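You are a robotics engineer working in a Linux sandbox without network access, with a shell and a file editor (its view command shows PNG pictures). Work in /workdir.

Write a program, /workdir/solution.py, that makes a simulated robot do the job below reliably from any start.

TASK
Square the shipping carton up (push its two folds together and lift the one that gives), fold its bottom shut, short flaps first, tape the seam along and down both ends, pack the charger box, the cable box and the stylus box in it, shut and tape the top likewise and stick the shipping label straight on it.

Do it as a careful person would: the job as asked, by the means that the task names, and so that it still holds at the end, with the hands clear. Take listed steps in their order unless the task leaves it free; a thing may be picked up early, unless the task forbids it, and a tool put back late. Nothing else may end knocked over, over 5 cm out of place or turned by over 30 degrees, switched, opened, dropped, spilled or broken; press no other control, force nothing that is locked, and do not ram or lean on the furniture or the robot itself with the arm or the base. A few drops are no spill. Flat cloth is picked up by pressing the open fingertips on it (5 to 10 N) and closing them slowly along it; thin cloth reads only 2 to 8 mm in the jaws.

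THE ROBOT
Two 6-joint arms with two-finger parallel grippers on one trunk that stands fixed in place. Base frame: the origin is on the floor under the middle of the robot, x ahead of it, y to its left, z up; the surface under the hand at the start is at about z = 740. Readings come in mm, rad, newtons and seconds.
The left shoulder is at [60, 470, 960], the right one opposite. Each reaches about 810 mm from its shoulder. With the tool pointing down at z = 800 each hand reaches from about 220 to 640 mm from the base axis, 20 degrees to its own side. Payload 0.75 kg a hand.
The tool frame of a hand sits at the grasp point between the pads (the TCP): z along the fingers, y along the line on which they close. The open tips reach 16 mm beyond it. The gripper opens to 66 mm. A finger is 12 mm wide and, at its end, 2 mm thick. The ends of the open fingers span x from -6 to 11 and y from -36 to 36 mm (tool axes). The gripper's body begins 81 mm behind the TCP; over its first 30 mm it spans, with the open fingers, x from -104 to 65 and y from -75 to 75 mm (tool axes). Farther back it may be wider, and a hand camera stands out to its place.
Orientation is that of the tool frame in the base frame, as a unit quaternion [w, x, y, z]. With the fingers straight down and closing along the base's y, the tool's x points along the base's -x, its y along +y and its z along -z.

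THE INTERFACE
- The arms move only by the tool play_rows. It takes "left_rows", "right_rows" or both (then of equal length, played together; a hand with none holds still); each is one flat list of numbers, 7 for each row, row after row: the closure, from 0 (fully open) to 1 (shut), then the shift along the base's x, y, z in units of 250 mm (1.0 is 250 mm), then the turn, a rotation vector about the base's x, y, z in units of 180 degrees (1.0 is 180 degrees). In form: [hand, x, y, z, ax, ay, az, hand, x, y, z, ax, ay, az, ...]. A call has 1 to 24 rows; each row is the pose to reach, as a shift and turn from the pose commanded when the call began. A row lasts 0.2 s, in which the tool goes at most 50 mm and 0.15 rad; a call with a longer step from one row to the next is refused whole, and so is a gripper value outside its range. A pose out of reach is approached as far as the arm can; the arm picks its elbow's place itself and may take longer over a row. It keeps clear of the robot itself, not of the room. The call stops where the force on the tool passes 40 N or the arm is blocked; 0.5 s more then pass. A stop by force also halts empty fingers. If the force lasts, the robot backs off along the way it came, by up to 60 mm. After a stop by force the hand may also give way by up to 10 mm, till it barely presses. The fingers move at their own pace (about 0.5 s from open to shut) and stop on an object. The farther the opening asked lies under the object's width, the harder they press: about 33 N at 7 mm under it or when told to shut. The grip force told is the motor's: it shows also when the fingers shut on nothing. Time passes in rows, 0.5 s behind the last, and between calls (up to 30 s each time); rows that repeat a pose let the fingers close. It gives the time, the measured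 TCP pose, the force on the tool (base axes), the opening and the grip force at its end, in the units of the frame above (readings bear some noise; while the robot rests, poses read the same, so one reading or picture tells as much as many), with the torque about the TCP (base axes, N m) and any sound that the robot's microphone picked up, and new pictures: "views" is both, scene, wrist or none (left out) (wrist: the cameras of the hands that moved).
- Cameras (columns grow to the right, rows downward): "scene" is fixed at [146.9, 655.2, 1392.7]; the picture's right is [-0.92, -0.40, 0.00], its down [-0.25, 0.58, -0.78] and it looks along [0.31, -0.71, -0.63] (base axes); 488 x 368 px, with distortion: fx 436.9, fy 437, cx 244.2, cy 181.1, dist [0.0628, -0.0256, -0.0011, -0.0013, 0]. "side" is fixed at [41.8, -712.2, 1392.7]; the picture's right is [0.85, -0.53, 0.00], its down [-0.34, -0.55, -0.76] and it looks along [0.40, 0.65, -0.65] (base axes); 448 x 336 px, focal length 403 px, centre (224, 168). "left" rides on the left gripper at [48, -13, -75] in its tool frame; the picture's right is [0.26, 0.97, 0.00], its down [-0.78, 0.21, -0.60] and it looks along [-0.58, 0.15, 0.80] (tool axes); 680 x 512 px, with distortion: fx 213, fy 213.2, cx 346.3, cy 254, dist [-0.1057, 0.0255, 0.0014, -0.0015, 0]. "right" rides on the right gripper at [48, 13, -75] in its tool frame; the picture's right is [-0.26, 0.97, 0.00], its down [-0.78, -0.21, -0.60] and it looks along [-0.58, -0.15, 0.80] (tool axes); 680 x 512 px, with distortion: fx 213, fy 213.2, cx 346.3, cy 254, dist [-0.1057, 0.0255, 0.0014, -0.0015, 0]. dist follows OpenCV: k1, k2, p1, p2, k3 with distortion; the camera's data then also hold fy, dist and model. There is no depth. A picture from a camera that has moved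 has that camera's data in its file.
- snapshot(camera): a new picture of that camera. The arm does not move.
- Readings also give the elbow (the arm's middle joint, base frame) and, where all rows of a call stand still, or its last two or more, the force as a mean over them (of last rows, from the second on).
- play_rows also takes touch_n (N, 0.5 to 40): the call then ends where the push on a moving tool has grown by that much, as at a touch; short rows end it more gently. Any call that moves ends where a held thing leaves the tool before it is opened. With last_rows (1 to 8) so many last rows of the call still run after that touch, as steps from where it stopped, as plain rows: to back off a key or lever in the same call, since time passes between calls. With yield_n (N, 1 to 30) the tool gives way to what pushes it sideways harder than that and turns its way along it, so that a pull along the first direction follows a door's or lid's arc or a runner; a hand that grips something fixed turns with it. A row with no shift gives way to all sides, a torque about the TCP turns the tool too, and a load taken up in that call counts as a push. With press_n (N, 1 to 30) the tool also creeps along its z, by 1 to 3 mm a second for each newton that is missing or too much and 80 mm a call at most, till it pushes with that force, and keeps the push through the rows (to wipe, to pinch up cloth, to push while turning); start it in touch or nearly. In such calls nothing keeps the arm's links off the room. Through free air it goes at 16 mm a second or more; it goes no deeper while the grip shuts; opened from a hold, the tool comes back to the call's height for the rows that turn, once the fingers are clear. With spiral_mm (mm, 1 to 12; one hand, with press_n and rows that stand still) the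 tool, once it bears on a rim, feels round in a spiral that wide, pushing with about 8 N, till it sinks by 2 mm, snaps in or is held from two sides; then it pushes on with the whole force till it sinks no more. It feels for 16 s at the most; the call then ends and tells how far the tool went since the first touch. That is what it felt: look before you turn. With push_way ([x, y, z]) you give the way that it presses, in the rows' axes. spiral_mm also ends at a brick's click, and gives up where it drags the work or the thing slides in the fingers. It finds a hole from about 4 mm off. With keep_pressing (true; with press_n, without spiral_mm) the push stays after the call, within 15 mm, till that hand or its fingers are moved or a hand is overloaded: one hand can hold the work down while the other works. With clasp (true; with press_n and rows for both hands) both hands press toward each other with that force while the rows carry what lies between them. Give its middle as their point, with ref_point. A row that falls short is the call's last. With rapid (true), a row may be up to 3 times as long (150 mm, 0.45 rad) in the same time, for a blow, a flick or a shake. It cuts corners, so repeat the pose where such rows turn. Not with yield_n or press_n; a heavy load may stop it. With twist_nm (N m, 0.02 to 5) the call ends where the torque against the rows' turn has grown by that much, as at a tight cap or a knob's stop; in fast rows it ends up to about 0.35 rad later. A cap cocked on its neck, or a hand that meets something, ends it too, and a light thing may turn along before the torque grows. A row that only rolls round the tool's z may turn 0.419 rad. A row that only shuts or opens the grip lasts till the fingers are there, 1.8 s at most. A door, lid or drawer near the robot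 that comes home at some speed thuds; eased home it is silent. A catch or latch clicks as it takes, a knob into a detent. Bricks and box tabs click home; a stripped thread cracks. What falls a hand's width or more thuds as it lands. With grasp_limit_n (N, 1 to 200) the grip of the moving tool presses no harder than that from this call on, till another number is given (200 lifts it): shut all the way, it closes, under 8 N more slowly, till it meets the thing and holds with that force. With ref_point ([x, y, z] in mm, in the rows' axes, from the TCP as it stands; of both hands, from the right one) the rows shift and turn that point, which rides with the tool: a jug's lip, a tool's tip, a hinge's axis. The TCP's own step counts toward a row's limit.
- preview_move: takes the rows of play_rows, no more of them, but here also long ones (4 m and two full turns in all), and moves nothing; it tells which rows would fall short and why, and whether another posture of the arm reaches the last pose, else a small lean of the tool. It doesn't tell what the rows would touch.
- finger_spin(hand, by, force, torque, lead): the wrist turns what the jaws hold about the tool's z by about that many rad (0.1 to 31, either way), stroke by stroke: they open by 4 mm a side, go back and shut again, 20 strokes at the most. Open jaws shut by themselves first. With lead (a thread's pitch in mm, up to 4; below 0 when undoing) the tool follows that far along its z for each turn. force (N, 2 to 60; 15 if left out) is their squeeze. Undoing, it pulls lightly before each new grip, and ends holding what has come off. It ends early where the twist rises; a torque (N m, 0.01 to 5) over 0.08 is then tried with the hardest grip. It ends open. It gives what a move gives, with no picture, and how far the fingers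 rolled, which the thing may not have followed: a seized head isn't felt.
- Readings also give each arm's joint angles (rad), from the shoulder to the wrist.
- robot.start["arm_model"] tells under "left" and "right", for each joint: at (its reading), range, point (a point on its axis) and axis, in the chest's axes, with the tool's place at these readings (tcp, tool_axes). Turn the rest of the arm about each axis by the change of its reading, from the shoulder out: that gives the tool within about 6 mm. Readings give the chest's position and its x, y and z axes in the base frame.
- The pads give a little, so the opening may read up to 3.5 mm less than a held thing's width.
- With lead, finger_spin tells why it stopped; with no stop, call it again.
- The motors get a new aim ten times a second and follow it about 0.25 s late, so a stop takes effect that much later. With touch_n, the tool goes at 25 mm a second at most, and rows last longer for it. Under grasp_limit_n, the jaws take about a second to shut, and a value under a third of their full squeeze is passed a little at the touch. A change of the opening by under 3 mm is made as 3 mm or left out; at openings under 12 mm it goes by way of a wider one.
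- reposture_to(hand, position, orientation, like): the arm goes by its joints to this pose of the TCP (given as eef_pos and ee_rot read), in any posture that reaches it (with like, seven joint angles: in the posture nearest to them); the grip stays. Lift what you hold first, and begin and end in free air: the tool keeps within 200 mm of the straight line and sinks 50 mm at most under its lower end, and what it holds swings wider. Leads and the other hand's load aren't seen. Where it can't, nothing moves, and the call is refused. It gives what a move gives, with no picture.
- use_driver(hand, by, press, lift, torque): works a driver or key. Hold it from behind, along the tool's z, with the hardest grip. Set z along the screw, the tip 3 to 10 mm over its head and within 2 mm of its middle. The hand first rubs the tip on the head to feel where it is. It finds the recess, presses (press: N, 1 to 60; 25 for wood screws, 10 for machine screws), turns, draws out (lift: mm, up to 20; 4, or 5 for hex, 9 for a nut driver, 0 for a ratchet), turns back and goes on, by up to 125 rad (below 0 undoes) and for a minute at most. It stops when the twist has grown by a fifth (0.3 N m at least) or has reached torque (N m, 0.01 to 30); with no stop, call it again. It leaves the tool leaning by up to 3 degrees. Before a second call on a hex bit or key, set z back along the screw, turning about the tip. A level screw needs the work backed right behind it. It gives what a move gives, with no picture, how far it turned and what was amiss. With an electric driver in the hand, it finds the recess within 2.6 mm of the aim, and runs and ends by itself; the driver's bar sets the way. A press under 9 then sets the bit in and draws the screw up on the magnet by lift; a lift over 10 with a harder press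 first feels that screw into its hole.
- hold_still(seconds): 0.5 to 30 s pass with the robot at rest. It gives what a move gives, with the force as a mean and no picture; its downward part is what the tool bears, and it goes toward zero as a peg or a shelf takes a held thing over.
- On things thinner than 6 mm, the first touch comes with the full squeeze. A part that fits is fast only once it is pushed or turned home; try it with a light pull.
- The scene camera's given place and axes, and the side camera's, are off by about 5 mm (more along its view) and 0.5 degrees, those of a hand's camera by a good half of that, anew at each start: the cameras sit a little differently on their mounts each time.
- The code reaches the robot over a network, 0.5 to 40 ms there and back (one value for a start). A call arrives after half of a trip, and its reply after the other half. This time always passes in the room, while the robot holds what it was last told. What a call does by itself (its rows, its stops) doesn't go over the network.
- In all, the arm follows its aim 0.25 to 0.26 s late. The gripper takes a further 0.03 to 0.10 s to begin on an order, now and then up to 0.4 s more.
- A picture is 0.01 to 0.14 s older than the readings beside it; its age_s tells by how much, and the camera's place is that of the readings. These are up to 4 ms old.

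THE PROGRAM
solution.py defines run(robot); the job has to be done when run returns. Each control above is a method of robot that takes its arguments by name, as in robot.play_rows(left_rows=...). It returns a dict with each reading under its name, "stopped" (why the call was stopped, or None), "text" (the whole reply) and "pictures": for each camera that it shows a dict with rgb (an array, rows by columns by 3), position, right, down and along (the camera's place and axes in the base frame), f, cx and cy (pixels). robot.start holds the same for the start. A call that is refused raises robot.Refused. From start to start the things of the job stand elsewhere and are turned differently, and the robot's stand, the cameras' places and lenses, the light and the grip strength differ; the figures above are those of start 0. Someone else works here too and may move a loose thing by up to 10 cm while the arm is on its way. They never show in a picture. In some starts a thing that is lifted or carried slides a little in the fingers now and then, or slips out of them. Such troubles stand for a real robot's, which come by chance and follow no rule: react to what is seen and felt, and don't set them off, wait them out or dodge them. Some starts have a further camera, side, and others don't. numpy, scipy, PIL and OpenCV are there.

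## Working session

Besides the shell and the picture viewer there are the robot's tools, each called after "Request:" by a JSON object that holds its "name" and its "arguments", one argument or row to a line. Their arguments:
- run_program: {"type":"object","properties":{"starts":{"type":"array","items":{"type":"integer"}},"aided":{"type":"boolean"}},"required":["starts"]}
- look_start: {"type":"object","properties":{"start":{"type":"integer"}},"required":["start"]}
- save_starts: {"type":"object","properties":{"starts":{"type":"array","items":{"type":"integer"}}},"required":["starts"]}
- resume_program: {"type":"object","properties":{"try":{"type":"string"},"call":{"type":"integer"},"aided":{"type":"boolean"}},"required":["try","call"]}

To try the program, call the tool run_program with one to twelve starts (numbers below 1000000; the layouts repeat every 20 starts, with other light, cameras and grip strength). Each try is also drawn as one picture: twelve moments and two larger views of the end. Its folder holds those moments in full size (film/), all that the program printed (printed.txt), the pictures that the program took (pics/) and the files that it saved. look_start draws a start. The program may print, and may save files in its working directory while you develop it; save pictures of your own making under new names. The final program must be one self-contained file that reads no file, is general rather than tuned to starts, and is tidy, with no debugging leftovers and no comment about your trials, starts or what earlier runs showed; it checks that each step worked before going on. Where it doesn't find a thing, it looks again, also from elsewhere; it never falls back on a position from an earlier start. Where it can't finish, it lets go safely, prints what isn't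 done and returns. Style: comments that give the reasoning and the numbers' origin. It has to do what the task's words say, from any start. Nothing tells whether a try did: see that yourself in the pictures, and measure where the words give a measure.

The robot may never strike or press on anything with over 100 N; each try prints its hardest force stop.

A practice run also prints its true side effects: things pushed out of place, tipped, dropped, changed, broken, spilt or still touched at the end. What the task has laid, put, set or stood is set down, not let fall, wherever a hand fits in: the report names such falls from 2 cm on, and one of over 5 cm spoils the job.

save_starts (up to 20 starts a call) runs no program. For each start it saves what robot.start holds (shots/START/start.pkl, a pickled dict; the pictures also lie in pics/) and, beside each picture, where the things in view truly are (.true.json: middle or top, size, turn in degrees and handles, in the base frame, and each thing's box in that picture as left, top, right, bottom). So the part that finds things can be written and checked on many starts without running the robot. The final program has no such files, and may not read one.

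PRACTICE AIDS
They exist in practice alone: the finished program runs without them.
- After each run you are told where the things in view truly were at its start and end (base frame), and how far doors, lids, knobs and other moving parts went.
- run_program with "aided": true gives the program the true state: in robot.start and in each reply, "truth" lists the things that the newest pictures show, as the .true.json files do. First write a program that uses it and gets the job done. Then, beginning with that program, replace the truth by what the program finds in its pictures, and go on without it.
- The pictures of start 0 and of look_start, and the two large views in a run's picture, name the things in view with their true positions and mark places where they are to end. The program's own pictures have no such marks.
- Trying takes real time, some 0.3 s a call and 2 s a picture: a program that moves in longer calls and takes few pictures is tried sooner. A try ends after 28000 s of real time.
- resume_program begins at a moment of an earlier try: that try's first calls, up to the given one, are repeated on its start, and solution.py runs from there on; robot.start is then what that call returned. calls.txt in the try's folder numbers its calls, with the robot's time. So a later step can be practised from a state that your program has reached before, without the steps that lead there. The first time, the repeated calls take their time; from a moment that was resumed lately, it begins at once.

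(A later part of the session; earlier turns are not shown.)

```bash
cd /workdir && cat src/80_tape.py
```

```text
# ----------------------------------------------------------------- the taping
# The gun's frame, as it lies: origin in the middle of its outline, x toward the roller, z up.

ROLLER, HANDLE = vec(142, -50, 0), vec(-73, -17.5, 0)
GUN_BALLS = np.array([(38, 10, 0, 60), (143, -47, -12, 14), (143, -47, 12, 14), (100, -20, 0, 30),
                      (-140, -17, 0, 20), (-110, -17, 0, 20), (-80, -17, 0, 20)], float)
TOP, END = RIM[FAR] + BOARD / 2, LONG / 2 + BOARD
# The gun can turn about the line between the fingertips. The arm reaches the whole track with the gun
# upright and the fingers leaning 40 to 60 degrees from it.
LEAN = 50
OVERLAP = 20        # mm beyond the seam's middle at which a strip begins


def raised(gun, elevation, lean, roll=0, grip=HANDLE):
    """The tool at the handle of a gun that is raised about its roller's end."""
    return gun @ tipped(at(turn(EY, elevation, (150, 0, -29)), grip), 0, 90 - lean, roll, CONTACT)


def lean_of(hold):
    return np.degrees(np.arctan2(hold[0, 0], hold[2, 0]))


def leaning(lean):
    """The gun in the tool's frame."""
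    return inv(raised(np.eye(4), 90, lean)) @ turn(EY, 90, (150, 0, -29))


def set_hold(job, hold):
    job.hold = hold
    job.rig.arms["right"].load = np.c_[at(hold, GUN_BALLS[:, :3]), GUN_BALLS[:, 3]]


def hanging_place(job):
    return vec(job.site[0, 3] - 10, -520, TABLE + 310)


def lifting_runs(job):
    """Down to the handle and up about the roller's end, so that a gun that slips falls back to its place.
    One that lies on its back is taken with the hand turned round, which comes to the same hold once it hangs."""
    roll = 180 * (job.gun[2, 2] < 0)
    gun = job.gun @ turn(EX, roll, HANDLE)
    runs = [[moved(raised(gun, elevation, lean * elevation, roll), z * EZ)
             for elevation, z in ((0, 90), (0, 28), (0, 0), (20, 0), (40, 0), (60, 0), (60, 100))] for lean in (0.4, 0.1)]
    # Where a fall has left it pointing out of reach, the handle is drawn up toward the shoulder and the roller trails.
    hold = runs[0][2]
    return runs + [runs[0][:3] + [moved(hold, 80 * EZ), pose(hanging_place(job), hold[:3, :3])]]


def gun_astray(job):
    return "gun" not in job.rig.things or np.any(np.array(gap(job.gun, job.gun_place)) > (25, 0.25))


def take_gun(job):
    """Grip the handle from above and lift it; the gun turns in the fingers till it hangs."""
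    rig, skip, fallen = job.rig, ("gun", "table"), gun_astray(job)
    rig.grip({"right": 66 if fallen else 50}, grasp_limit_n=FIRM)
    if fallen:
        seek_gun(job)
    for _ in range(5):
        runs = lifting_runs(job)
        k = rig.approach("right", runs[:2] if rig.best("right", runs[:2], skip)[2] > -5 else runs, skip, -5)
        if sight_gun(job):
            # The second look comes at the last moment, with the fingertips just over the handle.
            rig.move({"right": lifting_runs(job)[k][1]})
            rig.settle("right")
            if sight_gun(job):
                break
        if not fallen:
            # Someone else has moved it, so that is its place now.
            job.gun_place = job.gun
    else:
        raise Failed("the tape gun does not lie still")
    run = lifting_runs(job)[k]
    rig.move({"right": run[2]}, 60)
    rig.settle("right")
    rig.grip({"right": 0})
    del rig.things["gun"]
    set_hold(job, leaning(0))
    rig.move({"right": run[3:]})
    hang(job)


def hang(job):
    """Tilt the hand and ease the grip by stages, so that the gun sinks toward plumb without swinging through.
    At 10 N it stops some 10 degrees short; at 7 N it would slide."""
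    rig, wanted = job.rig, LEAN - 8 * job.carton.turned
    tilt = wanted + 7
    for _ in range(6):
        tool = tipped(hanging_place(job), 0, 90 - tilt, 0, CONTACT)
        rig.travel("right", rig.arms["right"].solve(tool, False))
        for limit in (22, 15, 10.5, FIRM):
            rig.grip({"right": 0}, rest=2, grasp_limit_n=limit)
        set_hold(job, leaning(tilt - 10))
        sight_hold(job)
        lack = wanted - lean_of(job.hold)
        if abs(lack) < 10:
            return
        tilt = np.clip(tilt + 0.7 * lack, 20, 80)
    raise Failed("the tape gun does not hang right")


def return_gun(job):
    """The roller's end touches down first, and the table turns the gun in the fingers. From 83 degrees on it would
    tip over backward, so it comes down at 66, and the hand keeps its lean till the touch is sure."""
    rig, lean = job.rig, min(lean_of(job.hold) + 24, 78)
    grip = HANDLE + EX * (at(inv(job.hold), CONTACT) - HANDLE)
    run = [raised(job.gun_place, *step, 0, grip) for step in ((66, lean), (54, lean), (42, 48), (28, 28), (15, 12), (5, 3), (0, 0))]
    run.insert(0, moved(run[0], 50 * EZ))
    rig.move({"right": [tipped((job.site[0, 3] + 10, -500, TABLE + 330), 0, 90 - LEAN, 0, CONTACT), run[0]]})
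    rig.settle("right")
    rig.move({"right": run[1:]}, 70)
    rig.grip({"right": 50})
    rig.arms["right"].load = NO_LOAD
    job.put_gun(job.gun_place)
    rig.move({"right": moved(run[-1], 90 * EZ)})
    sight_gun(job)


def tidy_gun(job):
    if gun_astray(job):
        take_gun(job)
        return_gun(job)
    if gun_astray(job):
        raise Failed("the tape gun is not at its place")


def track(job, y, z, tilt):
    """The tool pose that has the roller's axle over the seam at y, z above the top; the tape trails to the left.
    At tilt 0 the gun is upright; more leans its handle to the right."""
    return (job.carton.frame @ shift(0, y, TOP + z) @ turn(EX, tilt) @ pose(rot=np.column_stack([-EZ, EY, EX]))
            @ pose(-ROLLER) @ inv(job.hold))


def roller_at(job):
    return at(inv(job.carton.frame) @ job.rig.arms["right"].tool @ job.hold, ROLLER) - TOP * EZ


def heard(job, sound):
    return sound in (job.rig.reply.get("heard") or "")


def roll(job, steps, speed=45):
    """Go through (y, z, tilt) steps; True if tape was heard coming off the roll."""
    job.rig.move({"right": [track(job, *step) for step in steps]}, speed)
    watch_gun(job, steps[-1])
    return heard(job, "rip")


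def steer(job, y, z, tilt):
    """Bring the roller, free of the carton, to a place: the gun has play in the fingers and the tape pulls.
    Gives what has to be added to the command."""
    extra = np.zeros(3)
    for _ in range(4):
        job.rig.move({"right": moved(track(job, y, z, tilt), job.carton.frame[:3, :3] @ extra)}, 80)
        sight_hold(job)
        watch_gun(job, ('steer', y, z, tilt))
        lack = vec(0, y, z) - roller_at(job)
        if np.abs(lack).max() < 4:
            break
        extra += job.carton.frame[:3, :3].T @ (job.rig.arms["right"].goal[:3, 3] - job.rig.arms["right"].tool[:3, 3]) - extra
    return extra


def hold_flaps(job):
    """The left hand's open fingertips press both long flaps shut, near the left end."""
    rig = job.rig
    runs = [[job.carton.frame @ tipped((0, 80, TOP + z), -90, dip, roll_) for z in (75, 0)]
            for dip in (40, 45) for roll_ in (0, 180)]
    rig.grip({"left": 66})
    shut = runs[rig.approach("left", runs, ("carton", "flaps"))][1]
    # The wrist is soft: 22 mm of overlap make about 10 N.
    rig.move({"left": moved(shut, -22 * EZ)}, 60)
    job.carton.flaps[UPPER_FLAPS, [NEAR, FAR]] = 90
    job.set_carton(job.carton)


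def along_top(job, start, tilt):
    """The tape's drag keeps the roller some 30 mm behind the hand, so the last stretch goes by sight."""
    roll(job, np.linspace((start, -4, tilt), (-END + 4, -4, 10), 4)[1:])
    sight_hold(job)
    roll(job, [(-END - 2, -4, 10)])


def down_right_end(job):
    right = job.rig.arms["right"]
    roll(job, [(-END - 10, 18, 15), *np.linspace((-END - 24, 14, 25), (-END - 26, 4, 78), 7)], 80)
    _, dy, dz = steer(job, -END - 21, -4, 78)
    # The gun's play gives first. The tape takes hold once the wall keeps the hand itself back by some 5 mm.
    for depth in (2, 6, 10, 14):
        roll(job, [(-END + depth + dy, -4 + dz, 78)])
        if (right.goal - right.tool)[:3, 3] @ job.carton.frame[:3, 1] > 5:
            break
    roll(job, [(-END + depth + 2 + dy, -50 + dz, 78)])
    # The tape parts when the gun is tipped and drawn away.
    for away in (130, 170, 210):
        roll(job, [(-END - away, -45, 40)], 70)
        if heard(job, "snap"):
            break
    roll(job, [(-END - 110, 60, 20)], 100)


def lay_strip(job):
    """One strip from beyond the middle to the right end and down it, while the left hand holds flaps and carton."""
    park(job.rig, "left")
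    take_gun(job)
    # The gun hides much, so the earlier sighting may have to do.
    with contextlib.suppress(Failed):
        sight_carton(job, ["left"])
    hold_flaps(job)
    roll(job, [(-END - 60, 90, 25), (OVERLAP, 45, 36)], 120)
    steer(job, OVERLAP, 30, 36)
    roll(job, [(OVERLAP, -4, 36)])
    along_top(job, OVERLAP, 36)
    down_right_end(job)
    job.carton.taped, job.carton.flaps[UPPER_FLAPS] = True, 90
    let_go(job)
    return_gun(job)


def spinning_runs(way, side, hand):
    """Runs in which a shut fingertip pushes a wall, off its middle, while the carton turns through these frames.
    The left hand can't follow its corner to the far side, so its tip slides to the wall's middle on the way."""
    lever, steps = np.sign(yaw_of(inv(way[0]) @ way[-1])) * (SPAN[side] / 2 - 16), []
    for frame, out, up in [(way[0], 14, 50), (way[0], 14, 0), *((f, 0, 0) for f in way), (way[-1], 14, 0), (way[-1], 14, 50)]:
        wall = Carton(frame).wall(side)
        # Along the robot's x the hands stand steeper, to keep clear of its platform and of the leaflet.
        across = np.clip(wrap(yaw_of(wall) + 90 * SIDE[hand]) / 90, 0, 1)
        heading, dip = (-85 + 43 * across, 42 + 13 * across) if hand == "left" else (90 + 50 * across, 60 + 26 * across)
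        y = 15 + (lever - 15) * across if hand == "left" and lever < 0 else lever
        steps.append((at(wall, (BOARD / 2 + 2 + out, y, RIM[side] - 14 + up)), heading, dip))
    return [[tipped(*step, roll_, (2, 0, 14)) for step in steps] for roll_ in (0, 90, -90, 180)]


def spin_by(job, angle):
    """Turn the shut carton with a fingertip of each hand, on opposite walls. The tips slide, so they can shift it only
    square to these walls; but that direction turns with it, and so its middle is steered back to the site as well."""
    rig, carton = job.rig, job.carton
    facing = [yaw_of(carton.wall(side)) % 360 for side in range(4)]
    side = np.argmin(np.abs(np.subtract(facing, 165 if angle < 0 else 100)))
    # The left hand's wall may come to face left, but not away from the robot.
    angle = max(angle, 95 - facing[side]) if angle < 0 else angle
    yaws = np.linspace(0, angle, 10)
    normals = np.array([(carton.wall(side) @ turn(EZ, yaw))[:3, 0] for yaw in yaws]) * np.sqrt(abs(angle) / 90)
    gain = np.linalg.solve(normals.T @ normals + np.eye(3), (job.site - carton.frame)[:3, 3] * (1, 1, 0))
    shifts = np.cumsum(normals * (normals @ gain)[:, None], 0)
    way = [moved(carton.frame @ turn(EZ, yaw), d - shifts[0]) for yaw, d in zip(yaws, shifts)]
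    rig.grip({"left": 0, "right": 0})
    runs = {hand: spinning_runs(way, (side + 2 * k) % 4, hand) for k, hand in enumerate(HANDS)}
    runs = {hand: options[rig.approach(hand, options, ("carton", "flaps", "arm"))] for hand, options in runs.items()}
    rig.move({hand: run[1] for hand, run in runs.items()})
    rig.settle(*HANDS)
    job.expect(carton.moved_to(way[-1]))
    rig.move({hand: run[2:-2] for hand, run in runs.items()}, 60); cs(job.carton,'spun',job.carton.turned)
    rig.move({hand: run[-2:] for hand, run in runs.items()})


def tape(job):
    """The arm can press the roller only on the right end wall. So two strips are laid, which overlap in the middle,
    and the carton is turned round between them. This goes on till the pictures show no gap."""
    for _ in range(12):
        gaps = tape_gaps(job, sight_carton(job)); print('   gaps', gaps)
        carton = job.carton
        if len(gaps) and gaps.min() > 0 and abs(yaw_of(inv(job.site) @ carton.frame)) < 30:
            carton.frame, carton.flaps, gaps = carton.frame @ turn(EZ, 180), np.roll(carton.flaps, 2, 1), -gaps
        # The hands reach round it clockwise only, and a few degrees back.
        lack = wrap(yaw_of(inv(carton.frame) @ job.site) + 150) - 150
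        if carton.taped and abs(lack) > 7:
            if "gun" in job.rig.things and clearance(np.c_[carton.frame[None, :3, 3], 145], job.rig.things["gun"]) < 0:
                tidy_gun(job)
            spin_by(job, lack)
        elif len(gaps):
            lay_strip(job)
        else:
            # The work can go on even if a gun that has fallen can't be put back.
            return work_at(job, "putting the tape gun back", tidy_gun, 3)
    raise Failed("the tape has gaps")
```

```bash
cd /workdir && cat src/60_boxes.py
```

```text
# ------------------------------------------------------------------ the boxes

CONTACT = (2, 0, 12)        # the fingers toe in, so they hold at this point of the tool frame
GENTLE, FIRM = 12, 200      # grip limits in N: for the light boxes, and none


def grasp_on(box, tilt, side):
    """The tool in the box's frame: from above across its width, the tips 13 mm down its sides."""
    return shift(0, 0, box.size[2] / 2 - 9) @ turn(EY, tilt) @ aim((0, 0, 0), -EZ, side * EY) @ pose(-vec(*CONTACT))


def holds_at(job, hand, box, frames, height=70, askew=(0,)):
    """For each grasp how well the hand can take the box, or leave it, at one of these frames: {(tilt, side):
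    (merit, joint angles above it, the frame, the opening)}. Jaws that close askew turn the box their way."""
    rig, found = job.rig, {}
    for tilt, side, frame, yaw in itertools.product((0, 10, -10, 20, -20, 30, -30, 45, -45), (1, -1), frames, askew):
        frame, opening = frame @ turn(EZ, yaw), min(box.size[1] + 16 + abs(yaw), 66)
        tool = frame @ grasp_on(box, tilt, side)
        merit, q, room = rig.rate(hand, [moved(tool, height * EZ), tool], (box.name, "arm"), opening - 9 * (height > 70), 9)
        merit -= 0.05 * abs(tilt)
        if room > -3 and merit > found.get((tilt, side), (-np.inf,))[0]:
            found[tilt, side] = merit, q, frame, opening
    return found


def pickups(job, hand, box):
    return holds_at(job, hand, box, [box.frame]) or holds_at(job, hand, box, [box.frame], askew=(25, -25))


def nudge(job, box):
    """Slide a box that no hand can carry 40 mm toward the open middle of the table, with a shut fingertip pressed on
    its top. False if it lies there already, or no hand gets at it."""
    rig, to_middle = job.rig, vec(job.front + 110, 30, box.frame[2, 3]) - box.frame[:3, 3]

    def merit(way):
        balls = np.vstack([box.balls() + np.r_[s * way + z * EZ, 0] for s in (0.5, 1) for z in (0, 60)])
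        return min(clearance(balls, rig.blocks((box.name, "table"))), 8) - 0.3 * np.linalg.norm(to_middle - way)

    if np.linalg.norm(to_middle) < 25:
        return False
    way = max((at(turn(EZ, yaw), 40 * EX) for yaw in range(0, 360, 30)), key=merit)
    # Behind the middle the tip does not roll the box over; 7 mm of overlap make about 5 N.
    tip = at(box.frame, (0, 0, box.size[2] / 2 - 7)) - way / 6
    runs = [[tipped(p, heading, dip, roll) for p in (tip + 55 * EZ, tip, tip + way, tip + way + 55 * EZ)]
            for heading in range(0, 360, 45) for dip in (55, 75) for roll in (0, 90, 180, -90)]
    gap_, hand = max((rig.best(hand, runs, (box.name, "table", "arm"), 0)[2], hand) for hand in HANDS)
    if gap_ < 0:
        return False
    park(rig, HANDS[hand == "left"])
    rig.grip({hand: 0}, grasp_limit_n=FIRM)
    rig.move({hand: runs[rig.approach(hand, runs, (box.name, "table"))][1:]}, 50)
    job.put(box, moved(box.frame, way))
    rig.grip({hand: 66})
    if not sight_box(job, hand, box):
        find_box(job, box)
    return True


def free_spots(job, box, keep_out, near):
    """Places on the table with room for the box and the fingers, those nearest to a point first."""
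    blocks = job.rig.blocks((box.name, "table")) + keep_out
    length, width, height = box.size
    balls = np.outer(np.linspace(width - length, length - width, 5) / 2, EX)
    spots = [flat_pose(x, y, yaw, TABLE + height / 2) for x in range(220, 600, 20) for y in range(-160, 440, 20)
             for yaw in (0, 45, 90, 135)]
    for spot in sorted(spots, key=lambda s: np.linalg.norm(s[:2, 3] - near)):
        centres = at(spot, balls)
        if (min(centres[:, 0].min() - job.front, job.left_edge - centres[:, 1].max()) > width / 2 + 10
                and clearance(np.c_[centres, np.full(5, width / 2 + 18)], blocks) > 0):
            yield spot


def carry(job, hand, box, starts, ends):
    """Take the box and set it down, by the best grasp that both ends allow; False if there is none.
    If the box has moved or gets lost, it is looked for anew."""
    rig, arm = job.rig, job.rig.arms[hand]
    if not starts.keys() & ends.keys():
        return False
    way = max(starts.keys() & ends.keys(), key=lambda k: starts[k][0] + ends[k][0] - 2 * np.abs(starts[k][1] - ends[k][1]).sum())
    (_, above, seen, opening), (_, over, end, _), grasp, planned = starts[way], ends[way], grasp_on(box, *way), box.frame
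    print('   carry',hand,box.name,way,round(yaw_of(inv(planned)@seen)),'merits %.0f %.0f'%(starts[way][0],ends[way][0]),end[:2,3].round())
    park(rig, HANDS[hand == "left"])
    rig.grip({hand: 66}, grasp_limit_n=FIRM)
    rig.travel(hand, above)
    # The second look comes at the last moment, with the fingertips just over the box.
    for height in (27, 0):
        seen_again = sight_box(job, hand, box)
        # A camera that sees only one end of the box may misplace it by 20 mm along its length.
        off = inv(planned) @ box.frame
        if not seen_again or np.any(np.abs([*off[:2, 3], yaw_of(off)]) > (25, 15, 12)):
            return lost(job, hand, box)
        arm.opening = opening
        rig.move({hand: moved(box.frame @ inv(planned) @ seen @ grasp, height * EZ)}, 60, rest=3)
        if height:
            rig.settle(hand)
    rig.grip({hand: 0}, grasp_limit_n=GENTLE)
    del rig.things[box.name]
    arm.load = np.c_[at(inv(grasp) @ inv(box.frame), box.balls()[:, :3]), box.balls()[:, 3]]
    taken = arm.goal
    try:
        rig.move({hand: moved(taken, 70 * EZ)})
        rig.travel(hand, over)
        rig.move({hand: moved(end @ grasp, 25 * EZ)})
        rig.settle(hand)
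    except Failed:
        # Empty fingers take a second to shut.
        rig.grip({hand: 0}, rest=6)
        if arm.width > 12:
            rig.travel(hand, above)
            end, over = taken @ inv(grasp), above
    if arm.width < 12:
        job.put(box, box.frame)
        return lost(job, hand, box)
    rig.line({hand: end @ grasp}, 50)
    rig.grip({hand: min(arm.width + 8, 66)}, grasp_limit_n=FIRM)
    arm.load = NO_LOAD
    job.put(box, flat_pose(*end[:2, 3], yaw_of(end), end[2, 3]))
    rig.move({hand: arm.true(over)})
    if job.carton and np.all(np.abs(at(inv(job.carton.frame), end[:3, 3])) < (WIDE / 2, LONG / 2, TOP)):
        find_box(job, box)
    return True


def lost(job, hand, box):
    arm = job.rig.arms[hand]
    arm.load = NO_LOAD
    job.rig.grip({hand: 66}, grasp_limit_n=FIRM)
    job.rig.move({hand: moved(arm.goal, max(TABLE + 85 - arm.goal[2, 3], 0) * EZ)})
    find_box(job, box)
    return True


def put_aside(job, hand, box, keep_out, near, suits):
    """Carry the box to a free spot near a point that suits what comes next; False if that cannot be done."""
    starts = pickups(job, hand, box)
    spots = itertools.islice(free_spots(job, box, keep_out, near), 250 if starts else 0)
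    return any(carry(job, hand, box, starts, holds_at(job, hand, box, [spot, spot @ turn(EZ, 180)])) for spot in spots if suits(spot))


def clear_away(job, keep_out):
    """Move the boxes that lie in the zones of the work to the left part of the table; the right hand brings to the
    middle those that the left one does not reach. Later the carton would bar the way to them."""
    for _ in range(12):
        in_way = [box for box in job.boxes.values() if clearance(box.balls(), keep_out) < 0 or not pickups(job, "left", box)]
        in_way.sort(key=lambda box: -box.frame[1, 3])
        if not (any(put_aside(job, "left", box, keep_out, vec(job.front + 120, 260), lambda spot: True) for box in in_way)
                or any(put_aside(job, "right", box, [], vec(job.front + 80, 0), lambda spot: holds_at(job, "left", box, [spot]))
                       for box in in_way if not pickups(job, "left", box))
                or any(nudge(job, box) for box in in_way)):
            return


def packed_frames(job, box):
    """Where a box is let go. The stylus and cable boxes lie side by side and the charger box across both, which
    leaves the short flaps room to swing. Off the middle the hand leans, to keep its body between the flaps."""
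    floor = job.carton.frame @ shift(0, 0, -RIM[LEFT] + 4 + box.size[2] / 2)
    if box.name == "charger box":
        return [floor @ shift(0, 0, job.boxes["cable box"].size[2]) @ turn(EZ, yaw) for yaw in (0, 180)]
    side = -1 if box.name == "stylus box" else 1
    return [floor @ shift(26 * side, 0, box.size[1] / 2 * np.sin(np.radians(lean)))
            @ turn(EY, -side * lean) @ turn(EZ, yaw) for lean in (8, 13) for yaw in (90, -90)]


def pack(job):
    """Only the right hand reaches into the carton; the left one brings it the boxes that lie too far."""
    for box in job.boxes.values():
        for _ in range(8):
            if box.packed:
                break
            park(job.rig, "left")
            sight_carton(job, ["right"])
            if astray(job):
                true_up(job)
                continue
            inside = holds_at(job, "right", box, packed_frames(job, box), 200)
            if not (carry(job, "right", box, pickups(job, "right", box), inside) or any(
                    put_aside(job, hand, box, [], vec(job.front + 80, 0),
                              lambda spot: holds_at(job, "right", box, [spot]).keys() & inside.keys()) for hand in HANDS)
                    or nudge(job, box)):
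                raise Failed("no hand can bring the %s" % box.name)
        else:
            raise Failed("the %s is not packed" % box.name)
    sight_carton(job)
```

```bash
cd /workdir && cat src/70_form.py
```

```text
# --------------------------------------------------------- squaring the carton

ASTRIDE = 26        # the jaws' opening round a fold


def lying(flat, angle=90):
    """The carton where the flat one lay, its right wall raised by this angle: its front wall stays on the table."""
    a = np.radians(angle)
    return Carton(flat @ shift(0, WIDE / 2 * (1 - np.cos(a)), BOARD + WIDE / 2 * np.sin(a)) @ turn(EY, -90), angle - 90)


def pin_runs(flat):
    """The left hand's shut tips come down beside the left fold, slide into its notch, and later draw back from it."""
    return [[flat @ tipped(p, heading, dip, roll) for p in ((0, 195, 80), (0, 191, 0.5), (0, 185, 0.5), (0, 226, 18))]
            for heading in (-90, -75, -60, -110) for dip in (42, 46) for roll in (90, -90)]


def right_fold(angle):
    """The right fold's hinge, the right wall raised by this angle. From the upright on it is taken 4 mm low, to bear down on it."""
    a, radius = np.radians(angle), np.interp(angle, (70, 90), (150, 146))
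    return vec(0, -36 - radius * np.cos(a), 3.7 + radius * np.sin(a))


def scoop(flat, side, angle, inward=0.0, up=0.0):
    """The right hand's lower fingertip in the right fold's notch."""
    dip = np.interp(angle, (0, 90, 135), (62, 39.5, 66.5))
    return flat @ tipped(right_fold(angle) + (0, inward, up), 90, dip, 90 * side, (4, -33 * side, 16))


def straddle(flat, side, angle, inward=0.0, up=0.0):
    """The right hand's fingertips on both walls of the right fold. In mid-air its notch is too small to be hit."""
    dip = max(angle / 2, 40)
    d, a = np.radians((dip, max(angle, dip)))
    beyond = ASTRIDE * (np.sin(d) + np.cos(d) / np.tan(a)) - BOARD / np.tan(a / 2)
    return flat @ tipped(right_fold(angle) + (0, beyond + inward, BOARD + up), 90, dip, 90 * side, (4, ASTRIDE / 2 * side, 16))


def scoop_runs(flat, start=2, lead=scoop):
    return [[lead(flat, side, start, *((-14, 70) if lead is scoop else (-50, 35)))]
            + [lead(flat, side, angle) for angle in np.linspace(start, 134, 6)] for side in (1, -1)]


def flap_hold(carton, dip, aside, s, side=FAR):
    """The right hand's pinch on a long flap."""
    return (carton.flap(side) @ shift(0, 0, 58) @ turn(EZ, 90 * side) @ turn(EY, dip) @ turn(EX, aside)
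            @ aim((0, 0, 0), -EZ, s * EX) @ pose(-vec(*CONTACT)))


def lift_runs(frame, site, skew=0.0, height=STANDING):
    """The right hand pinches the lying carton's upper flap and stands the carton up, its middle at this height."""
    steps = np.linspace(0, 1, 10)
    way = [blend(frame @ turn(EY, 90), site, s) @ turn(EY, 90 * s - 90) for s in steps]
    # Its lower edge has to slide, and would jam if it were pressed on the table; so it passes up to 8 mm above.
    for step, a in zip(way, steps * np.pi / 2):
        step[2, 3] = TABLE + height * np.sin(a) + (WIDE / 2 + 1) * np.cos(a) + 8 * np.sin(2 * a)
    # The flap has play in the fingers, so the hand leads by 16 degrees to get the carton over its dead centre.
    runs = [[flap_hold(Carton(f, skew), lead, aside, side) for f, lead in zip(way + way[-1:], [16] * 10 + [0])]
            for aside in (-10, 0, 10, 30) for side in (1, -1)]
    return [[run[0] @ shift(0, 0, -45)] + run + [moved(run[-1], 35 * EZ)] for run in runs]


def zones(flat, site):
    """The parts of the table that the squaring and the later work need."""
    return [block(flat, (290, 400, 100)), block(flat, (190, 640, 100)), block(site, (270, 480, 100))]


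def drag(job, goal):
    """Slide the flat carton to this place with the right hand's fingertips pressed on its middle."""
    rig, flat, right = job.rig, job.flat, job.rig.arms["right"]
    holds = [flat @ aim((0, -10, 12.5), turn(EX, lean)[:3, :3] @ -EZ, s * EX) @ shift(0, 0, -16) for lean in (0, 20) for s in (1, -1)]
    way = goal[:3, 3] - flat[:3, 3]
    rig.grip({"right": 66})
    hold = holds[rig.approach("right", [[moved(h, 60 * EZ), h, moved(h, way)] for h in holds], ("carton", "table"))]
    # A reading of 16 N is some 10 N of true push.
    for depth in range(-4, 13, 2):
        rig.move({"right": moved(hold, -depth * EZ)}, 60)
        if right.force[2] > 16:
            break
    rig.move({"right": moved(right.goal, way)}, 60)
    rig.move({"right": moved(right.goal, (right.goal - right.tool)[:3, 3] * (1, 1, 0))})
    rig.move({"right": moved(right.tool, 70 * EZ)})
    job.lay_flat(moved(flat, way))


def swivel(job, goal):
    """Turn the flat carton to the goal's heading by a push on an edge, near a corner; False if there is no room for it.
    It turns about a point some 75 mm beyond its middle."""
    rig, flat = job.rig, job.flat
    angle = yaw_of(inv(flat) @ goal)
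    mirror, pushes = vec(np.sign(angle), 1, 1), []
    for point, way, centre in (((-131, -150, 4), EX, 75 * EY), ((129, 150, 4), -EX, -75 * EY),
                               ((100, -186, 4), EY, -110 * EX), ((-100, 186, 4), -EY, 110 * EX)):
        point, way = point * mirror, way * mirror
        turned = [flat @ turn(EZ, a, centre * mirror) for a in np.linspace(0, angle, 4)]
        tips = [at(flat, point - 10 * way)] + [at(frame, point) for frame in turned] + [at(turned[-1], point - 6 * way)]
        if lying_room(job, turned[-1]) > min(lying_room(job, flat) - 3, 0):
            pushes += [(gap(turned[-1], goal)[0], turned[-1], [tipped(tip, heading, dip, roll) for tip in
                                                               [tips[0] + 50 * EZ] + tips + [tips[-1] + 50 * EZ]])
                       for heading, dip in ((0, 88), (30, 70), (70, 70)) for roll in (0, 180)]
    rig.grip({"right": 0})
    for _, end, run in sorted(pushes, key=lambda push: push[0]):
        if rig.rate("right", run, ("carton", "table"))[2] > 5:
            rig.approach("right", [run], ("carton", "table"))
            rig.move({"right": run[1:]}, 60)
            job.lay_flat(end)
            return True
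    return False


def open_up(job, start):
    """Push the folds together and lift the right one, from the angle at which the right wall stands. The creases
    spring back by about 45 degrees, so the wall is taken on to 134 degrees, which is as far as it goes."""
    rig, flat, (left, right) = job.rig, job.flat, job.rig.arms.values()

    def pin(inward, up=-6):
        return flat @ shift(0, -inward, up) @ inv(flat) @ touching

    def tip():
        return at(inv(flat) @ right.tool, (4, -33 * side, 16))

    def apart():
        return np.linalg.norm((at(inv(flat) @ left.tool, (4, 0, 16)) - tip())[1:])

    def squeeze(angle, inward, up=0, until=0):
        """Lead the right hand inward till the folds are that near or it reads 22 N, some 17 of them true.
        The push bends its wrist, which lowers the tip by a fifth of the overlap."""
        for inward in range(inward, 46, 5):
            rig.move({"right": scoop(flat, side, angle, inward, up + inward / 5)}, 40, blocked=True)
            if apart() < until or -right.force @ flat[:3, 1] > 22:
                break
        return inward

    def gives(up):
        """The fold's edge is 7 mm high, and only a push near its hinge starts the walls apart. The tip comes to it from
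        below, since a touch from above tips the carton. Gives the overlap that has taken the wall to 23 degrees, or None."""
        rig.move({"right": [scoop(flat, side, 2, -16, z) for z in (12, -4, up)]}, 50)
        rig.settle("right"); print('   ready', tip()); st()
        rig.move({"left": pin(1), "right": scoop(flat, side, 2, -2, up)}, 40)
        rig.move({"left": pin(4), "right": scoop(flat, side, 2, 6, up)}, 40, blocked=True)
        inward = squeeze(2, 12, up)
        before = apart(); print('   pushed', tip(), 'up %.1f apart %.1f inward %d' % (up, before, inward)); st()
        if before > 360:
            rig.move({"right": [scoop(flat, side, angle, inward - less, 2) for angle, less in ((5, 0), (10, 1), (16, 4), (23, 7))]}, 40)
            # At 23 degrees the folds are 7 mm nearer; a carton that only rose as a plank keeps its length.
            inward = squeeze(23, inward - 7, until=before - 4.5); print('   lifted', tip(), 'apart %.1f inward %d' % (apart(), inward)); st('23')
            if 4 < before - apart() < 10:
                return inward
        rig.move({"left": [pin(1), pin(-6)], "right": [scoop(flat, side, 8, 4), scoop(flat, side, 6, -16)]}, 40)
        return None

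    lead, opening = (scoop, 66) if start < 12 else (straddle, ASTRIDE)
    job.carton, job.doubts = lying(flat, start), [lying(flat, angle) for angle in (2, 15, 30, 45, 60, 80)]
    rig.grip({"left": 0, "right": opening}, grasp_limit_n=FIRM)
    runs = pin_runs(flat)
    _, beside, touching, away = runs[rig.approach("left", runs, ("carton", "flaps", "table"), -3)]
    rig.move({"left": [beside, pin(-6)]})
    side = (1, -1)[rig.approach("right", scoop_runs(flat, start, lead), ("carton", "flaps", "table", "arm"), -3)]
    if lead is straddle:
        overlap = 12
        rig.move({"left": [pin(1), pin(3)], "right": [lead(flat, side, start, -12, 6), lead(flat, side, start, overlap)]}, 40); st('astride')
    elif not (overlap := next(filter(None, map(gives, (0, 2, -2, 4, -4, 1, 6))), None)):
        raise Failed("the fold does not give")
    rig.move({"left": [pin(3)] * 7, "right": [lead(flat, side, *step) for step in
                                              np.linspace((max(start + 5, 30), overlap), (82, 8), 7)]}, 50); st('82')
    # The left hand gets in the wall's way now. The right one bears down enough for the table's friction to take over.
    rig.move({"left": [pin(-2), away, away], "right": [lead(flat, side, angle, 6) for angle in (90, 100, 102)]}, 50); st('free')
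    job.set_carton(lying(flat, 102))
    park(rig, "left")
    rig.move({"right": [lead(flat, side, angle, 5) for angle in (110, 120, 128, 134)]}, 50, rest=20); st("134")
    rig.move({"right": [lead(flat, side, angle, 5) for angle in range(130, 79, -10)] + [lead(flat, side, 75, -50, 30)]}, 70)
    job.set_carton(lying(flat, 82))


def stand_up(job):
    rig = job.rig
    for _ in range(3):
        if job.carton.stands:
            return
        height = TOP if job.carton.turned else STANDING
        park(rig, "left")
        rig.grip({"right": 24})
        # Where the arm is too short for the site, the carton is stood up nearer to its shoulder.
        for site in (job.site, moved(job.site, -50 * EY)):
            runs = lift_runs(job.carton.frame, site, job.carton.skew, height)
            if rig.best("right", runs, ("carton", "flaps"))[2] > 1:
                break
        run = runs[rig.approach("right", runs, ("carton", "flaps"))]
        rig.move({"right": run[1]})
        rig.settle("right")
        rig.grip({"right": 0})
        job.expect(job.carton.moved_to(moved(site, height * EZ)))
        rig.move({"right": run[2:-1]})
        rig.grip({"right": 24})
        rig.move({"right": run[-1]})
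        sight_carton(job)
    raise Failed("the carton does not stand")


def true_up(job):
    """The right hand draws the carton to the site by its far flap, and the left one pushes the near wall till the
    corners are right: friction in the creases keeps the walls wherever they are put, some 12 degrees about square."""
    rig, carton = job.rig, job.carton
    far = Carton(moved(job.site, (carton.frame[2, 3] - TABLE) * EZ)).wall(FAR)

    def placed(skew):
        return carton.moved_to(far @ inv(Carton(np.eye(4), skew).wall(FAR)), skew)

    # A carton whose far flap is out of reach is first fetched by its near one.
    for side in (FAR, NEAR):
        runs = [[hold @ shift(0, 0, -50), hold, flap_hold(placed(carton.skew), 0, aside, s, side)]
                for aside in (10, 30, 45) for s in (1, -1) for hold in [flap_hold(carton, 0, aside, s, side)]]
        if rig.best("right", runs, ("carton", "flaps"))[2] > 0:
            break
    rig.grip({"left": 0, "right": 40})
    _, hold, there = runs[rig.approach("right", runs, ("carton", "flaps"))]
    rig.move({"right": hold})
    rig.grip({"right": 0})
    rig.move({"right": there}, 60)
    rig.settle("right")
    job.set_carton(placed(carton.skew))
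    if carton.skew < -2 and side == FAR:
        runs = [[tipped(at(placed(skew).wall(LEFT), (BOARD / 2 + 2, 52, 20)), yaw_of(job.site) - 80, dip, roll, (2, 0, 14))
                 for skew in (carton.skew - 14, 1)] for dip in (25, 35, 45) for roll in (0, 90, -90, 180)]
        clear, square_ = runs[rig.approach("left", runs, ("carton", "flaps"))]
        rig.move({"left": [square_, square_, clear]}, 50)
    rig.grip({"right": 16})
    rig.move({"right": there @ shift(0, 0, -50)})
    job.set_carton(placed(0))


# ------------------------------------------------------------------ the flaps

def push_short_flaps(job):
    """The open tube shears away between slippery fingertips. So each hand pushes with the end of a pad, which grips,
    while its other finger passes over the flap; and both push at once, since a crease is stronger than the table's friction."""
    rig, carton, runs = job.rig, job.carton, {}
    rig.grip({"left": 32, "right": 32})
    job.set_carton(carton, (LEFT, RIGHT))
    for hand, side, dips in (("left", LEFT, (40, 45)), ("right", RIGHT, (60, 70))):
        first = min(carton.flaps[UPPER_FLAPS, side], 0) - 13
        tips = [at(carton.flap(side, angle=a), (BOARD / 2, 0, 58)) for a in np.linspace(first, 98, 14)]
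        options = [[tipped(tip, yaw_of(carton.wall(side)) + 180, dip, 90 * s, (2, -16 * s, 16)) for tip in [tips[0] + 45 * EZ] + tips]
                   for dip in dips for s in (1, -1)]
        runs[hand] = options[rig.approach(hand, options, ("carton", "flaps", "worked flaps"), -8)]
    rig.move({hand: run[1:] for hand, run in runs.items()}, 60)
    rig.insist(*HANDS); cs(carton,'pushed',job.carton.turned)
    rig.robot.hold_still(seconds=2)
    rig.move({hand: run[:5:-1] + [moved(run[5], 70 * EZ)] for hand, run in runs.items()})
    carton.flaps[UPPER_FLAPS, [LEFT, RIGHT]] = 52
    job.set_carton(carton)


def pushers(carton, side, angle):
    """Runs in which the fingertips follow a long flap to this angle, on the face that they push. They come down clear of
    its edge, and for a push inward they may brace the carton first."""
    now, inward = carton.flaps[UPPER_FLAPS, side], angle > 0
    headings, dips = {NEAR: ((-55, -45), (35, 45)) if inward else ((-95, -88), (45, 52)),
                      FAR: ((100, 115, 135), (45, 55, 65)) if inward else ((0,), (70, 80, 88))}[side]
    rolls = (0, 90, -90, 180) if side == NEAR or inward else (0, 180)
    # They push toward the left end, where the left hand reaches and its body clears the short flap.
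    face = vec(BOARD / 2 + 2, 45, 55) if inward else vec(-BOARD / 2 - 2, 68, 60)
    face[1] *= 1 if side == FAR else -1
    tips = [at(carton.flap(side, angle=a), face) for a in np.linspace(min(now, 0) - 15 if inward else now + 14, angle, 14)]
    clear = tips[0] + carton.wall(side)[:3, 0] * inward * max(10, 10 - 0.8 * now)
    # The higher the brace, the less the carton tips. The near flap is still up then, and bears it close to its crease.
    lean, height = (min(now, 0), 16) if side == NEAR and now < 8 else (0, -11)
    brace = at(carton.flap(side, angle=lean), (BOARD / 2 + 5, face[1], height)) if inward else clear
    return [[tipped(tip, yaw_of(carton.frame) + carton.skew + heading, dip, roll, (2, 0, 14))
             for tip in [clear + 45 * EZ, clear, brace] + tips] for heading, dip, roll in itertools.product(headings, dips, rolls)]


def ready_pushers(job, angle):
    rig, runs = job.rig, {}
    rig.grip({"left": 0, "right": 46 * (angle < 0)})
    job.set_carton(job.carton, (NEAR, FAR))
    for hand, side in zip(HANDS, (NEAR, FAR)):
        options = pushers(job.carton, side, angle)
        runs[hand] = options[rig.approach(hand, options, ("carton", "worked flaps") + ("flaps", "arm") * (angle > 0), -8)]
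    return runs


def open_long_flaps(job, angle):
    """Bend both long flaps outward at once. Card keeps 58 % of what a fold has beyond 11 degrees."""
    rig, runs = job.rig, ready_pushers(job, angle)
    rig.move({hand: run[1:] for hand, run in runs.items()}, 70); cs(job.carton,'pushed',job.carton.turned)
    rig.robot.hold_still(seconds=2)
    rig.move({hand: run[::-1] for hand, run in runs.items()})
    job.carton.flaps[UPPER_FLAPS, [NEAR, FAR]] = 0.58 * (angle + 11)
    job.set_carton(job.carton)


def shut_long_flaps(job):
    """Fold the long flaps flat one by one, while the other hand braces the carton. False if one jams on a short flap."""
    rig, carton, runs = job.rig, job.carton, ready_pushers(job, 90)
    for hand, other, side in (("right", "left", FAR), ("left", "right", NEAR)):
        rig.move({hand: runs[hand][1:4:2], other: runs[other][1:3]}, 70)
        rig.move({hand: runs[hand][4:11]}, 70); cs(carton,'half',job.carton.turned)
        # Half way the soft wrists lag by some 25 mm. Unless that is made up, the tip slides to the flap's root.
        ways = {hand: runs[hand][10:], other: runs[other][2:3] * 7}
        leads = {h: np.clip((way[0] - rig.arms[h].tool)[:3, 3], -20, 20) for h, way in ways.items()}
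        rig.move({h: moved(way[0], leads[h]) for h, way in ways.items()}, 40)
        lags = [(way[0] - rig.arms[h].tool)[:3, 3] @ carton.frame[:3, 0] for h, way in ways.items()]
        jams = abs(lags[0] - lags[1]) > 18; print('   lags', np.array(lags), leads); cs(carton,'led',job.carton.turned)
        if not jams:
            rig.move({h: [moved(p, s * leads[h]) for p, s in zip(way, np.linspace(1, 0, 7))] for h, way in ways.items()}, 60)
            rig.insist(hand); cs(carton,'pushed',job.carton.turned)
            rig.robot.hold_still(seconds=4)
            carton.flaps[UPPER_FLAPS, side] = 50
        back = runs[hand][9 if jams else -1:2:-1]
        rig.move({hand: back, other: runs[other][2:3] * len(back)})
        if jams:
            break
    rig.move({hand: run[1::-1] for hand, run in runs.items()})
    job.set_carton(carton)
    return not jams


def crease(job, side, opening):
    """Pinch a short flap against its wall from above. Card keeps some 60 % of a fold, and a short flap that
    stands up jams the long ones, so it has to go to about 150 degrees once."""
    rig, carton = job.rig, job.carton
    park(rig, "left")
    start = carton.flaps[UPPER_FLAPS, side] - 15
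    # The inner fingertip follows the flap's arc, so that it need not slide; the outer one clears the wall.
    tips = [at(inv(carton.wall(side)) @ carton.flap(side, angle=a), (BOARD / 2, 0, 50))
            for a in np.linspace(min(start, 60), 140, 8)]
    runs = [[carton.wall(side) @ pose(p) @ turn(EY, -lean) @ aim((0, 0, 0), -EZ, s * EX) @ shift(-2, s * 32, -15)
             for p in [tips[0] + 50 * EZ] + tips] for lean in (0, 10) for s in (1, -1)]
    rig.grip({"right": 62})
    run = runs[rig.approach("right", runs, ("carton", "flaps"))]
    rig.move({"right": run[1:]}, 80); cs(carton,'down',job.carton.turned)
    rig.grip({"right": opening}); cs(carton,'pinched',job.carton.turned)
    rig.robot.hold_still(seconds=12)
    rig.grip({"right": 62})
    rig.move({"right": run[:3:-1] + [moved(run[4], 70 * EZ)]}, 80)
    carton.flaps[UPPER_FLAPS, side] = 90
    job.set_carton(carton)


def astray(job):
    """Is the carton skew, or too far from the site for the hands?"""
    off = inv(job.site) @ job.carton.frame
    return job.carton.skew < -3.5 or np.hypot(*off[:2, 3]) > 20 or abs(yaw_of(off)) > 6


def fold_shut(job):
    """Short flaps first, then the long ones, which stay half shut. Over the boxes the short ones have less room to swing."""
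    opening, in_way = dict.fromkeys((LEFT, RIGHT), 25 if job.carton.turned else 21), set()
    for _ in range(16):
        flaps = job.carton.flaps[UPPER_FLAPS]
        side = min((LEFT, RIGHT), key=lambda k: flaps[k] - 30 * (k in in_way))
        if min(flaps[NEAR], flaps[FAR]) > 40 and flaps[side] > 70:
            return
        if astray(job):
            true_up(job)
        elif flaps[side] >= 85 and not in_way:
            if not shut_long_flaps(job):
                in_way = {LEFT, RIGHT}
        elif max(flaps[NEAR], flaps[FAR]) > 5:
            open_long_flaps(job, -35)
        elif flaps[side] < 35:
            push_short_flaps(job)
        else:
            crease(job, side, opening[side])
            opening[side] = max(opening[side] - 6, 13)
            in_way.discard(side)
        sight_carton(job)
    raise Failed("the flaps are not folded in")


def splay(job):
    """Bend the long flaps outward, since the hand's body is as wide as the carton."""
    for angle in (-54, -58, -62, -66, -70, -70):
        if job.carton.flaps[UPPER_FLAPS, [NEAR, FAR]].max() < -17:
            return
        if astray(job):
            true_up(job)
        else:
            open_long_flaps(job, angle)
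        sight_carton(job)
    raise Failed("the long flaps do not stay open")


# ------------------------------------------------------------ turning it over

def pin_down(job, point, headings=(-25, -45, -65)):
    """The left hand's shut tips press on this point of the carton's frame, so that the table's friction holds it.
    The wrist is the softer the flatter the hand lies; these overlaps make about 15 N."""
    rig, point = job.rig, at(job.carton.frame, point)
    runs = [[tipped(point + z * EZ, heading, dip, roll) for z in (50, -overlap)]
            for heading in headings for dip, overlap in ((35, 30), (45, 24), (55, 17)) for roll in (0, 90)]
    rig.grip({"left": 0})
    rig.move({"left": runs[rig.approach("left", runs, ("carton", "flaps"), -5)][1]}, 60)


def lift_off(job, hand):
    job.rig.move({hand: moved(job.rig.arms[hand].goal, 90 * EZ)})


def let_go(job):
    lift_off(job, "left")
    park(job.rig, "left")


def tipping_runs(carton, end):
    """The right hand pinches the near lower flap by its right end and lays the carton on its far wall."""
    way = [blend(carton.frame, end, s) for s in np.linspace(0, 1, 10)]
    for step, a in zip(way, np.linspace(0, np.pi / 2, 10)):
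        step[2, 3] = TABLE + STANDING * np.cos(a) + (WIDE / 2 + BOARD) * np.sin(a)
    runs = [[step @ tipped((-(WIDE + BOARD) / 2, 17 - LONG / 2, 32 - STANDING), 90, dip, 0, CONTACT) for step in way]
            for dip in (30, 35, 40)]
    return [[run[0] @ shift(0, 0, -45)] + run + [run[-1] @ shift(0, 0, -45)] for run in runs]


def lay_down(job):
    """Only the fingers' pads hold card; their tips slide on it. So the carton is turned by a flap, in two quarter
    turns. The inner finger has to push the short flap aside, and the left hand holds the carton while it goes in and out."""
    rig = job.rig
    pin_down(job, (-58, 75, TOP))
    # The press may have shifted it; but the hand hides much, so the earlier sighting may have to do.
    with contextlib.suppress(Failed):
        sight_carton(job, ["right"])
    # Turned a little to the right, the lying carton offers its flap where the wrist clears the shoulder.
    end = moved(job.site, vec(55, 0, WIDE / 2 + BOARD)) @ turn(EZ, -15) @ turn(EY, 90)
    runs = tipping_runs(job.carton, end)
    rig.grip({"right": 24})
    run = runs[rig.approach("right", runs, ("carton", "flaps"))]
    rig.move({"right": run[1]}, 40)
    rig.insist("right"); cs(job.carton,'in')
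    rig.grip({"right": 0}); cs(job.carton,'pinched')
    let_go(job)
    carton = Carton(end @ turn(EY, 180), -job.carton.skew)
    carton.flaps[LOWER_FLAPS] = 90
    job.expect(carton)
    rig.move({"right": run[2:-1]}, 70); st('tip')
    pin_down(job, (WIDE / 2 + BOARD, 85, 0)); st('pinned')
    rig.grip({"right": 14}); st('open')
    rig.move({"right": run[-1]}, 60); st('out')
    let_go(job)


def turn_over(job):
    for _ in range(3):
        if job.carton.turned:
            return stand_up(job)
        lay_down(job)
        sight_carton(job)
    raise Failed("the carton does not tip over")
```

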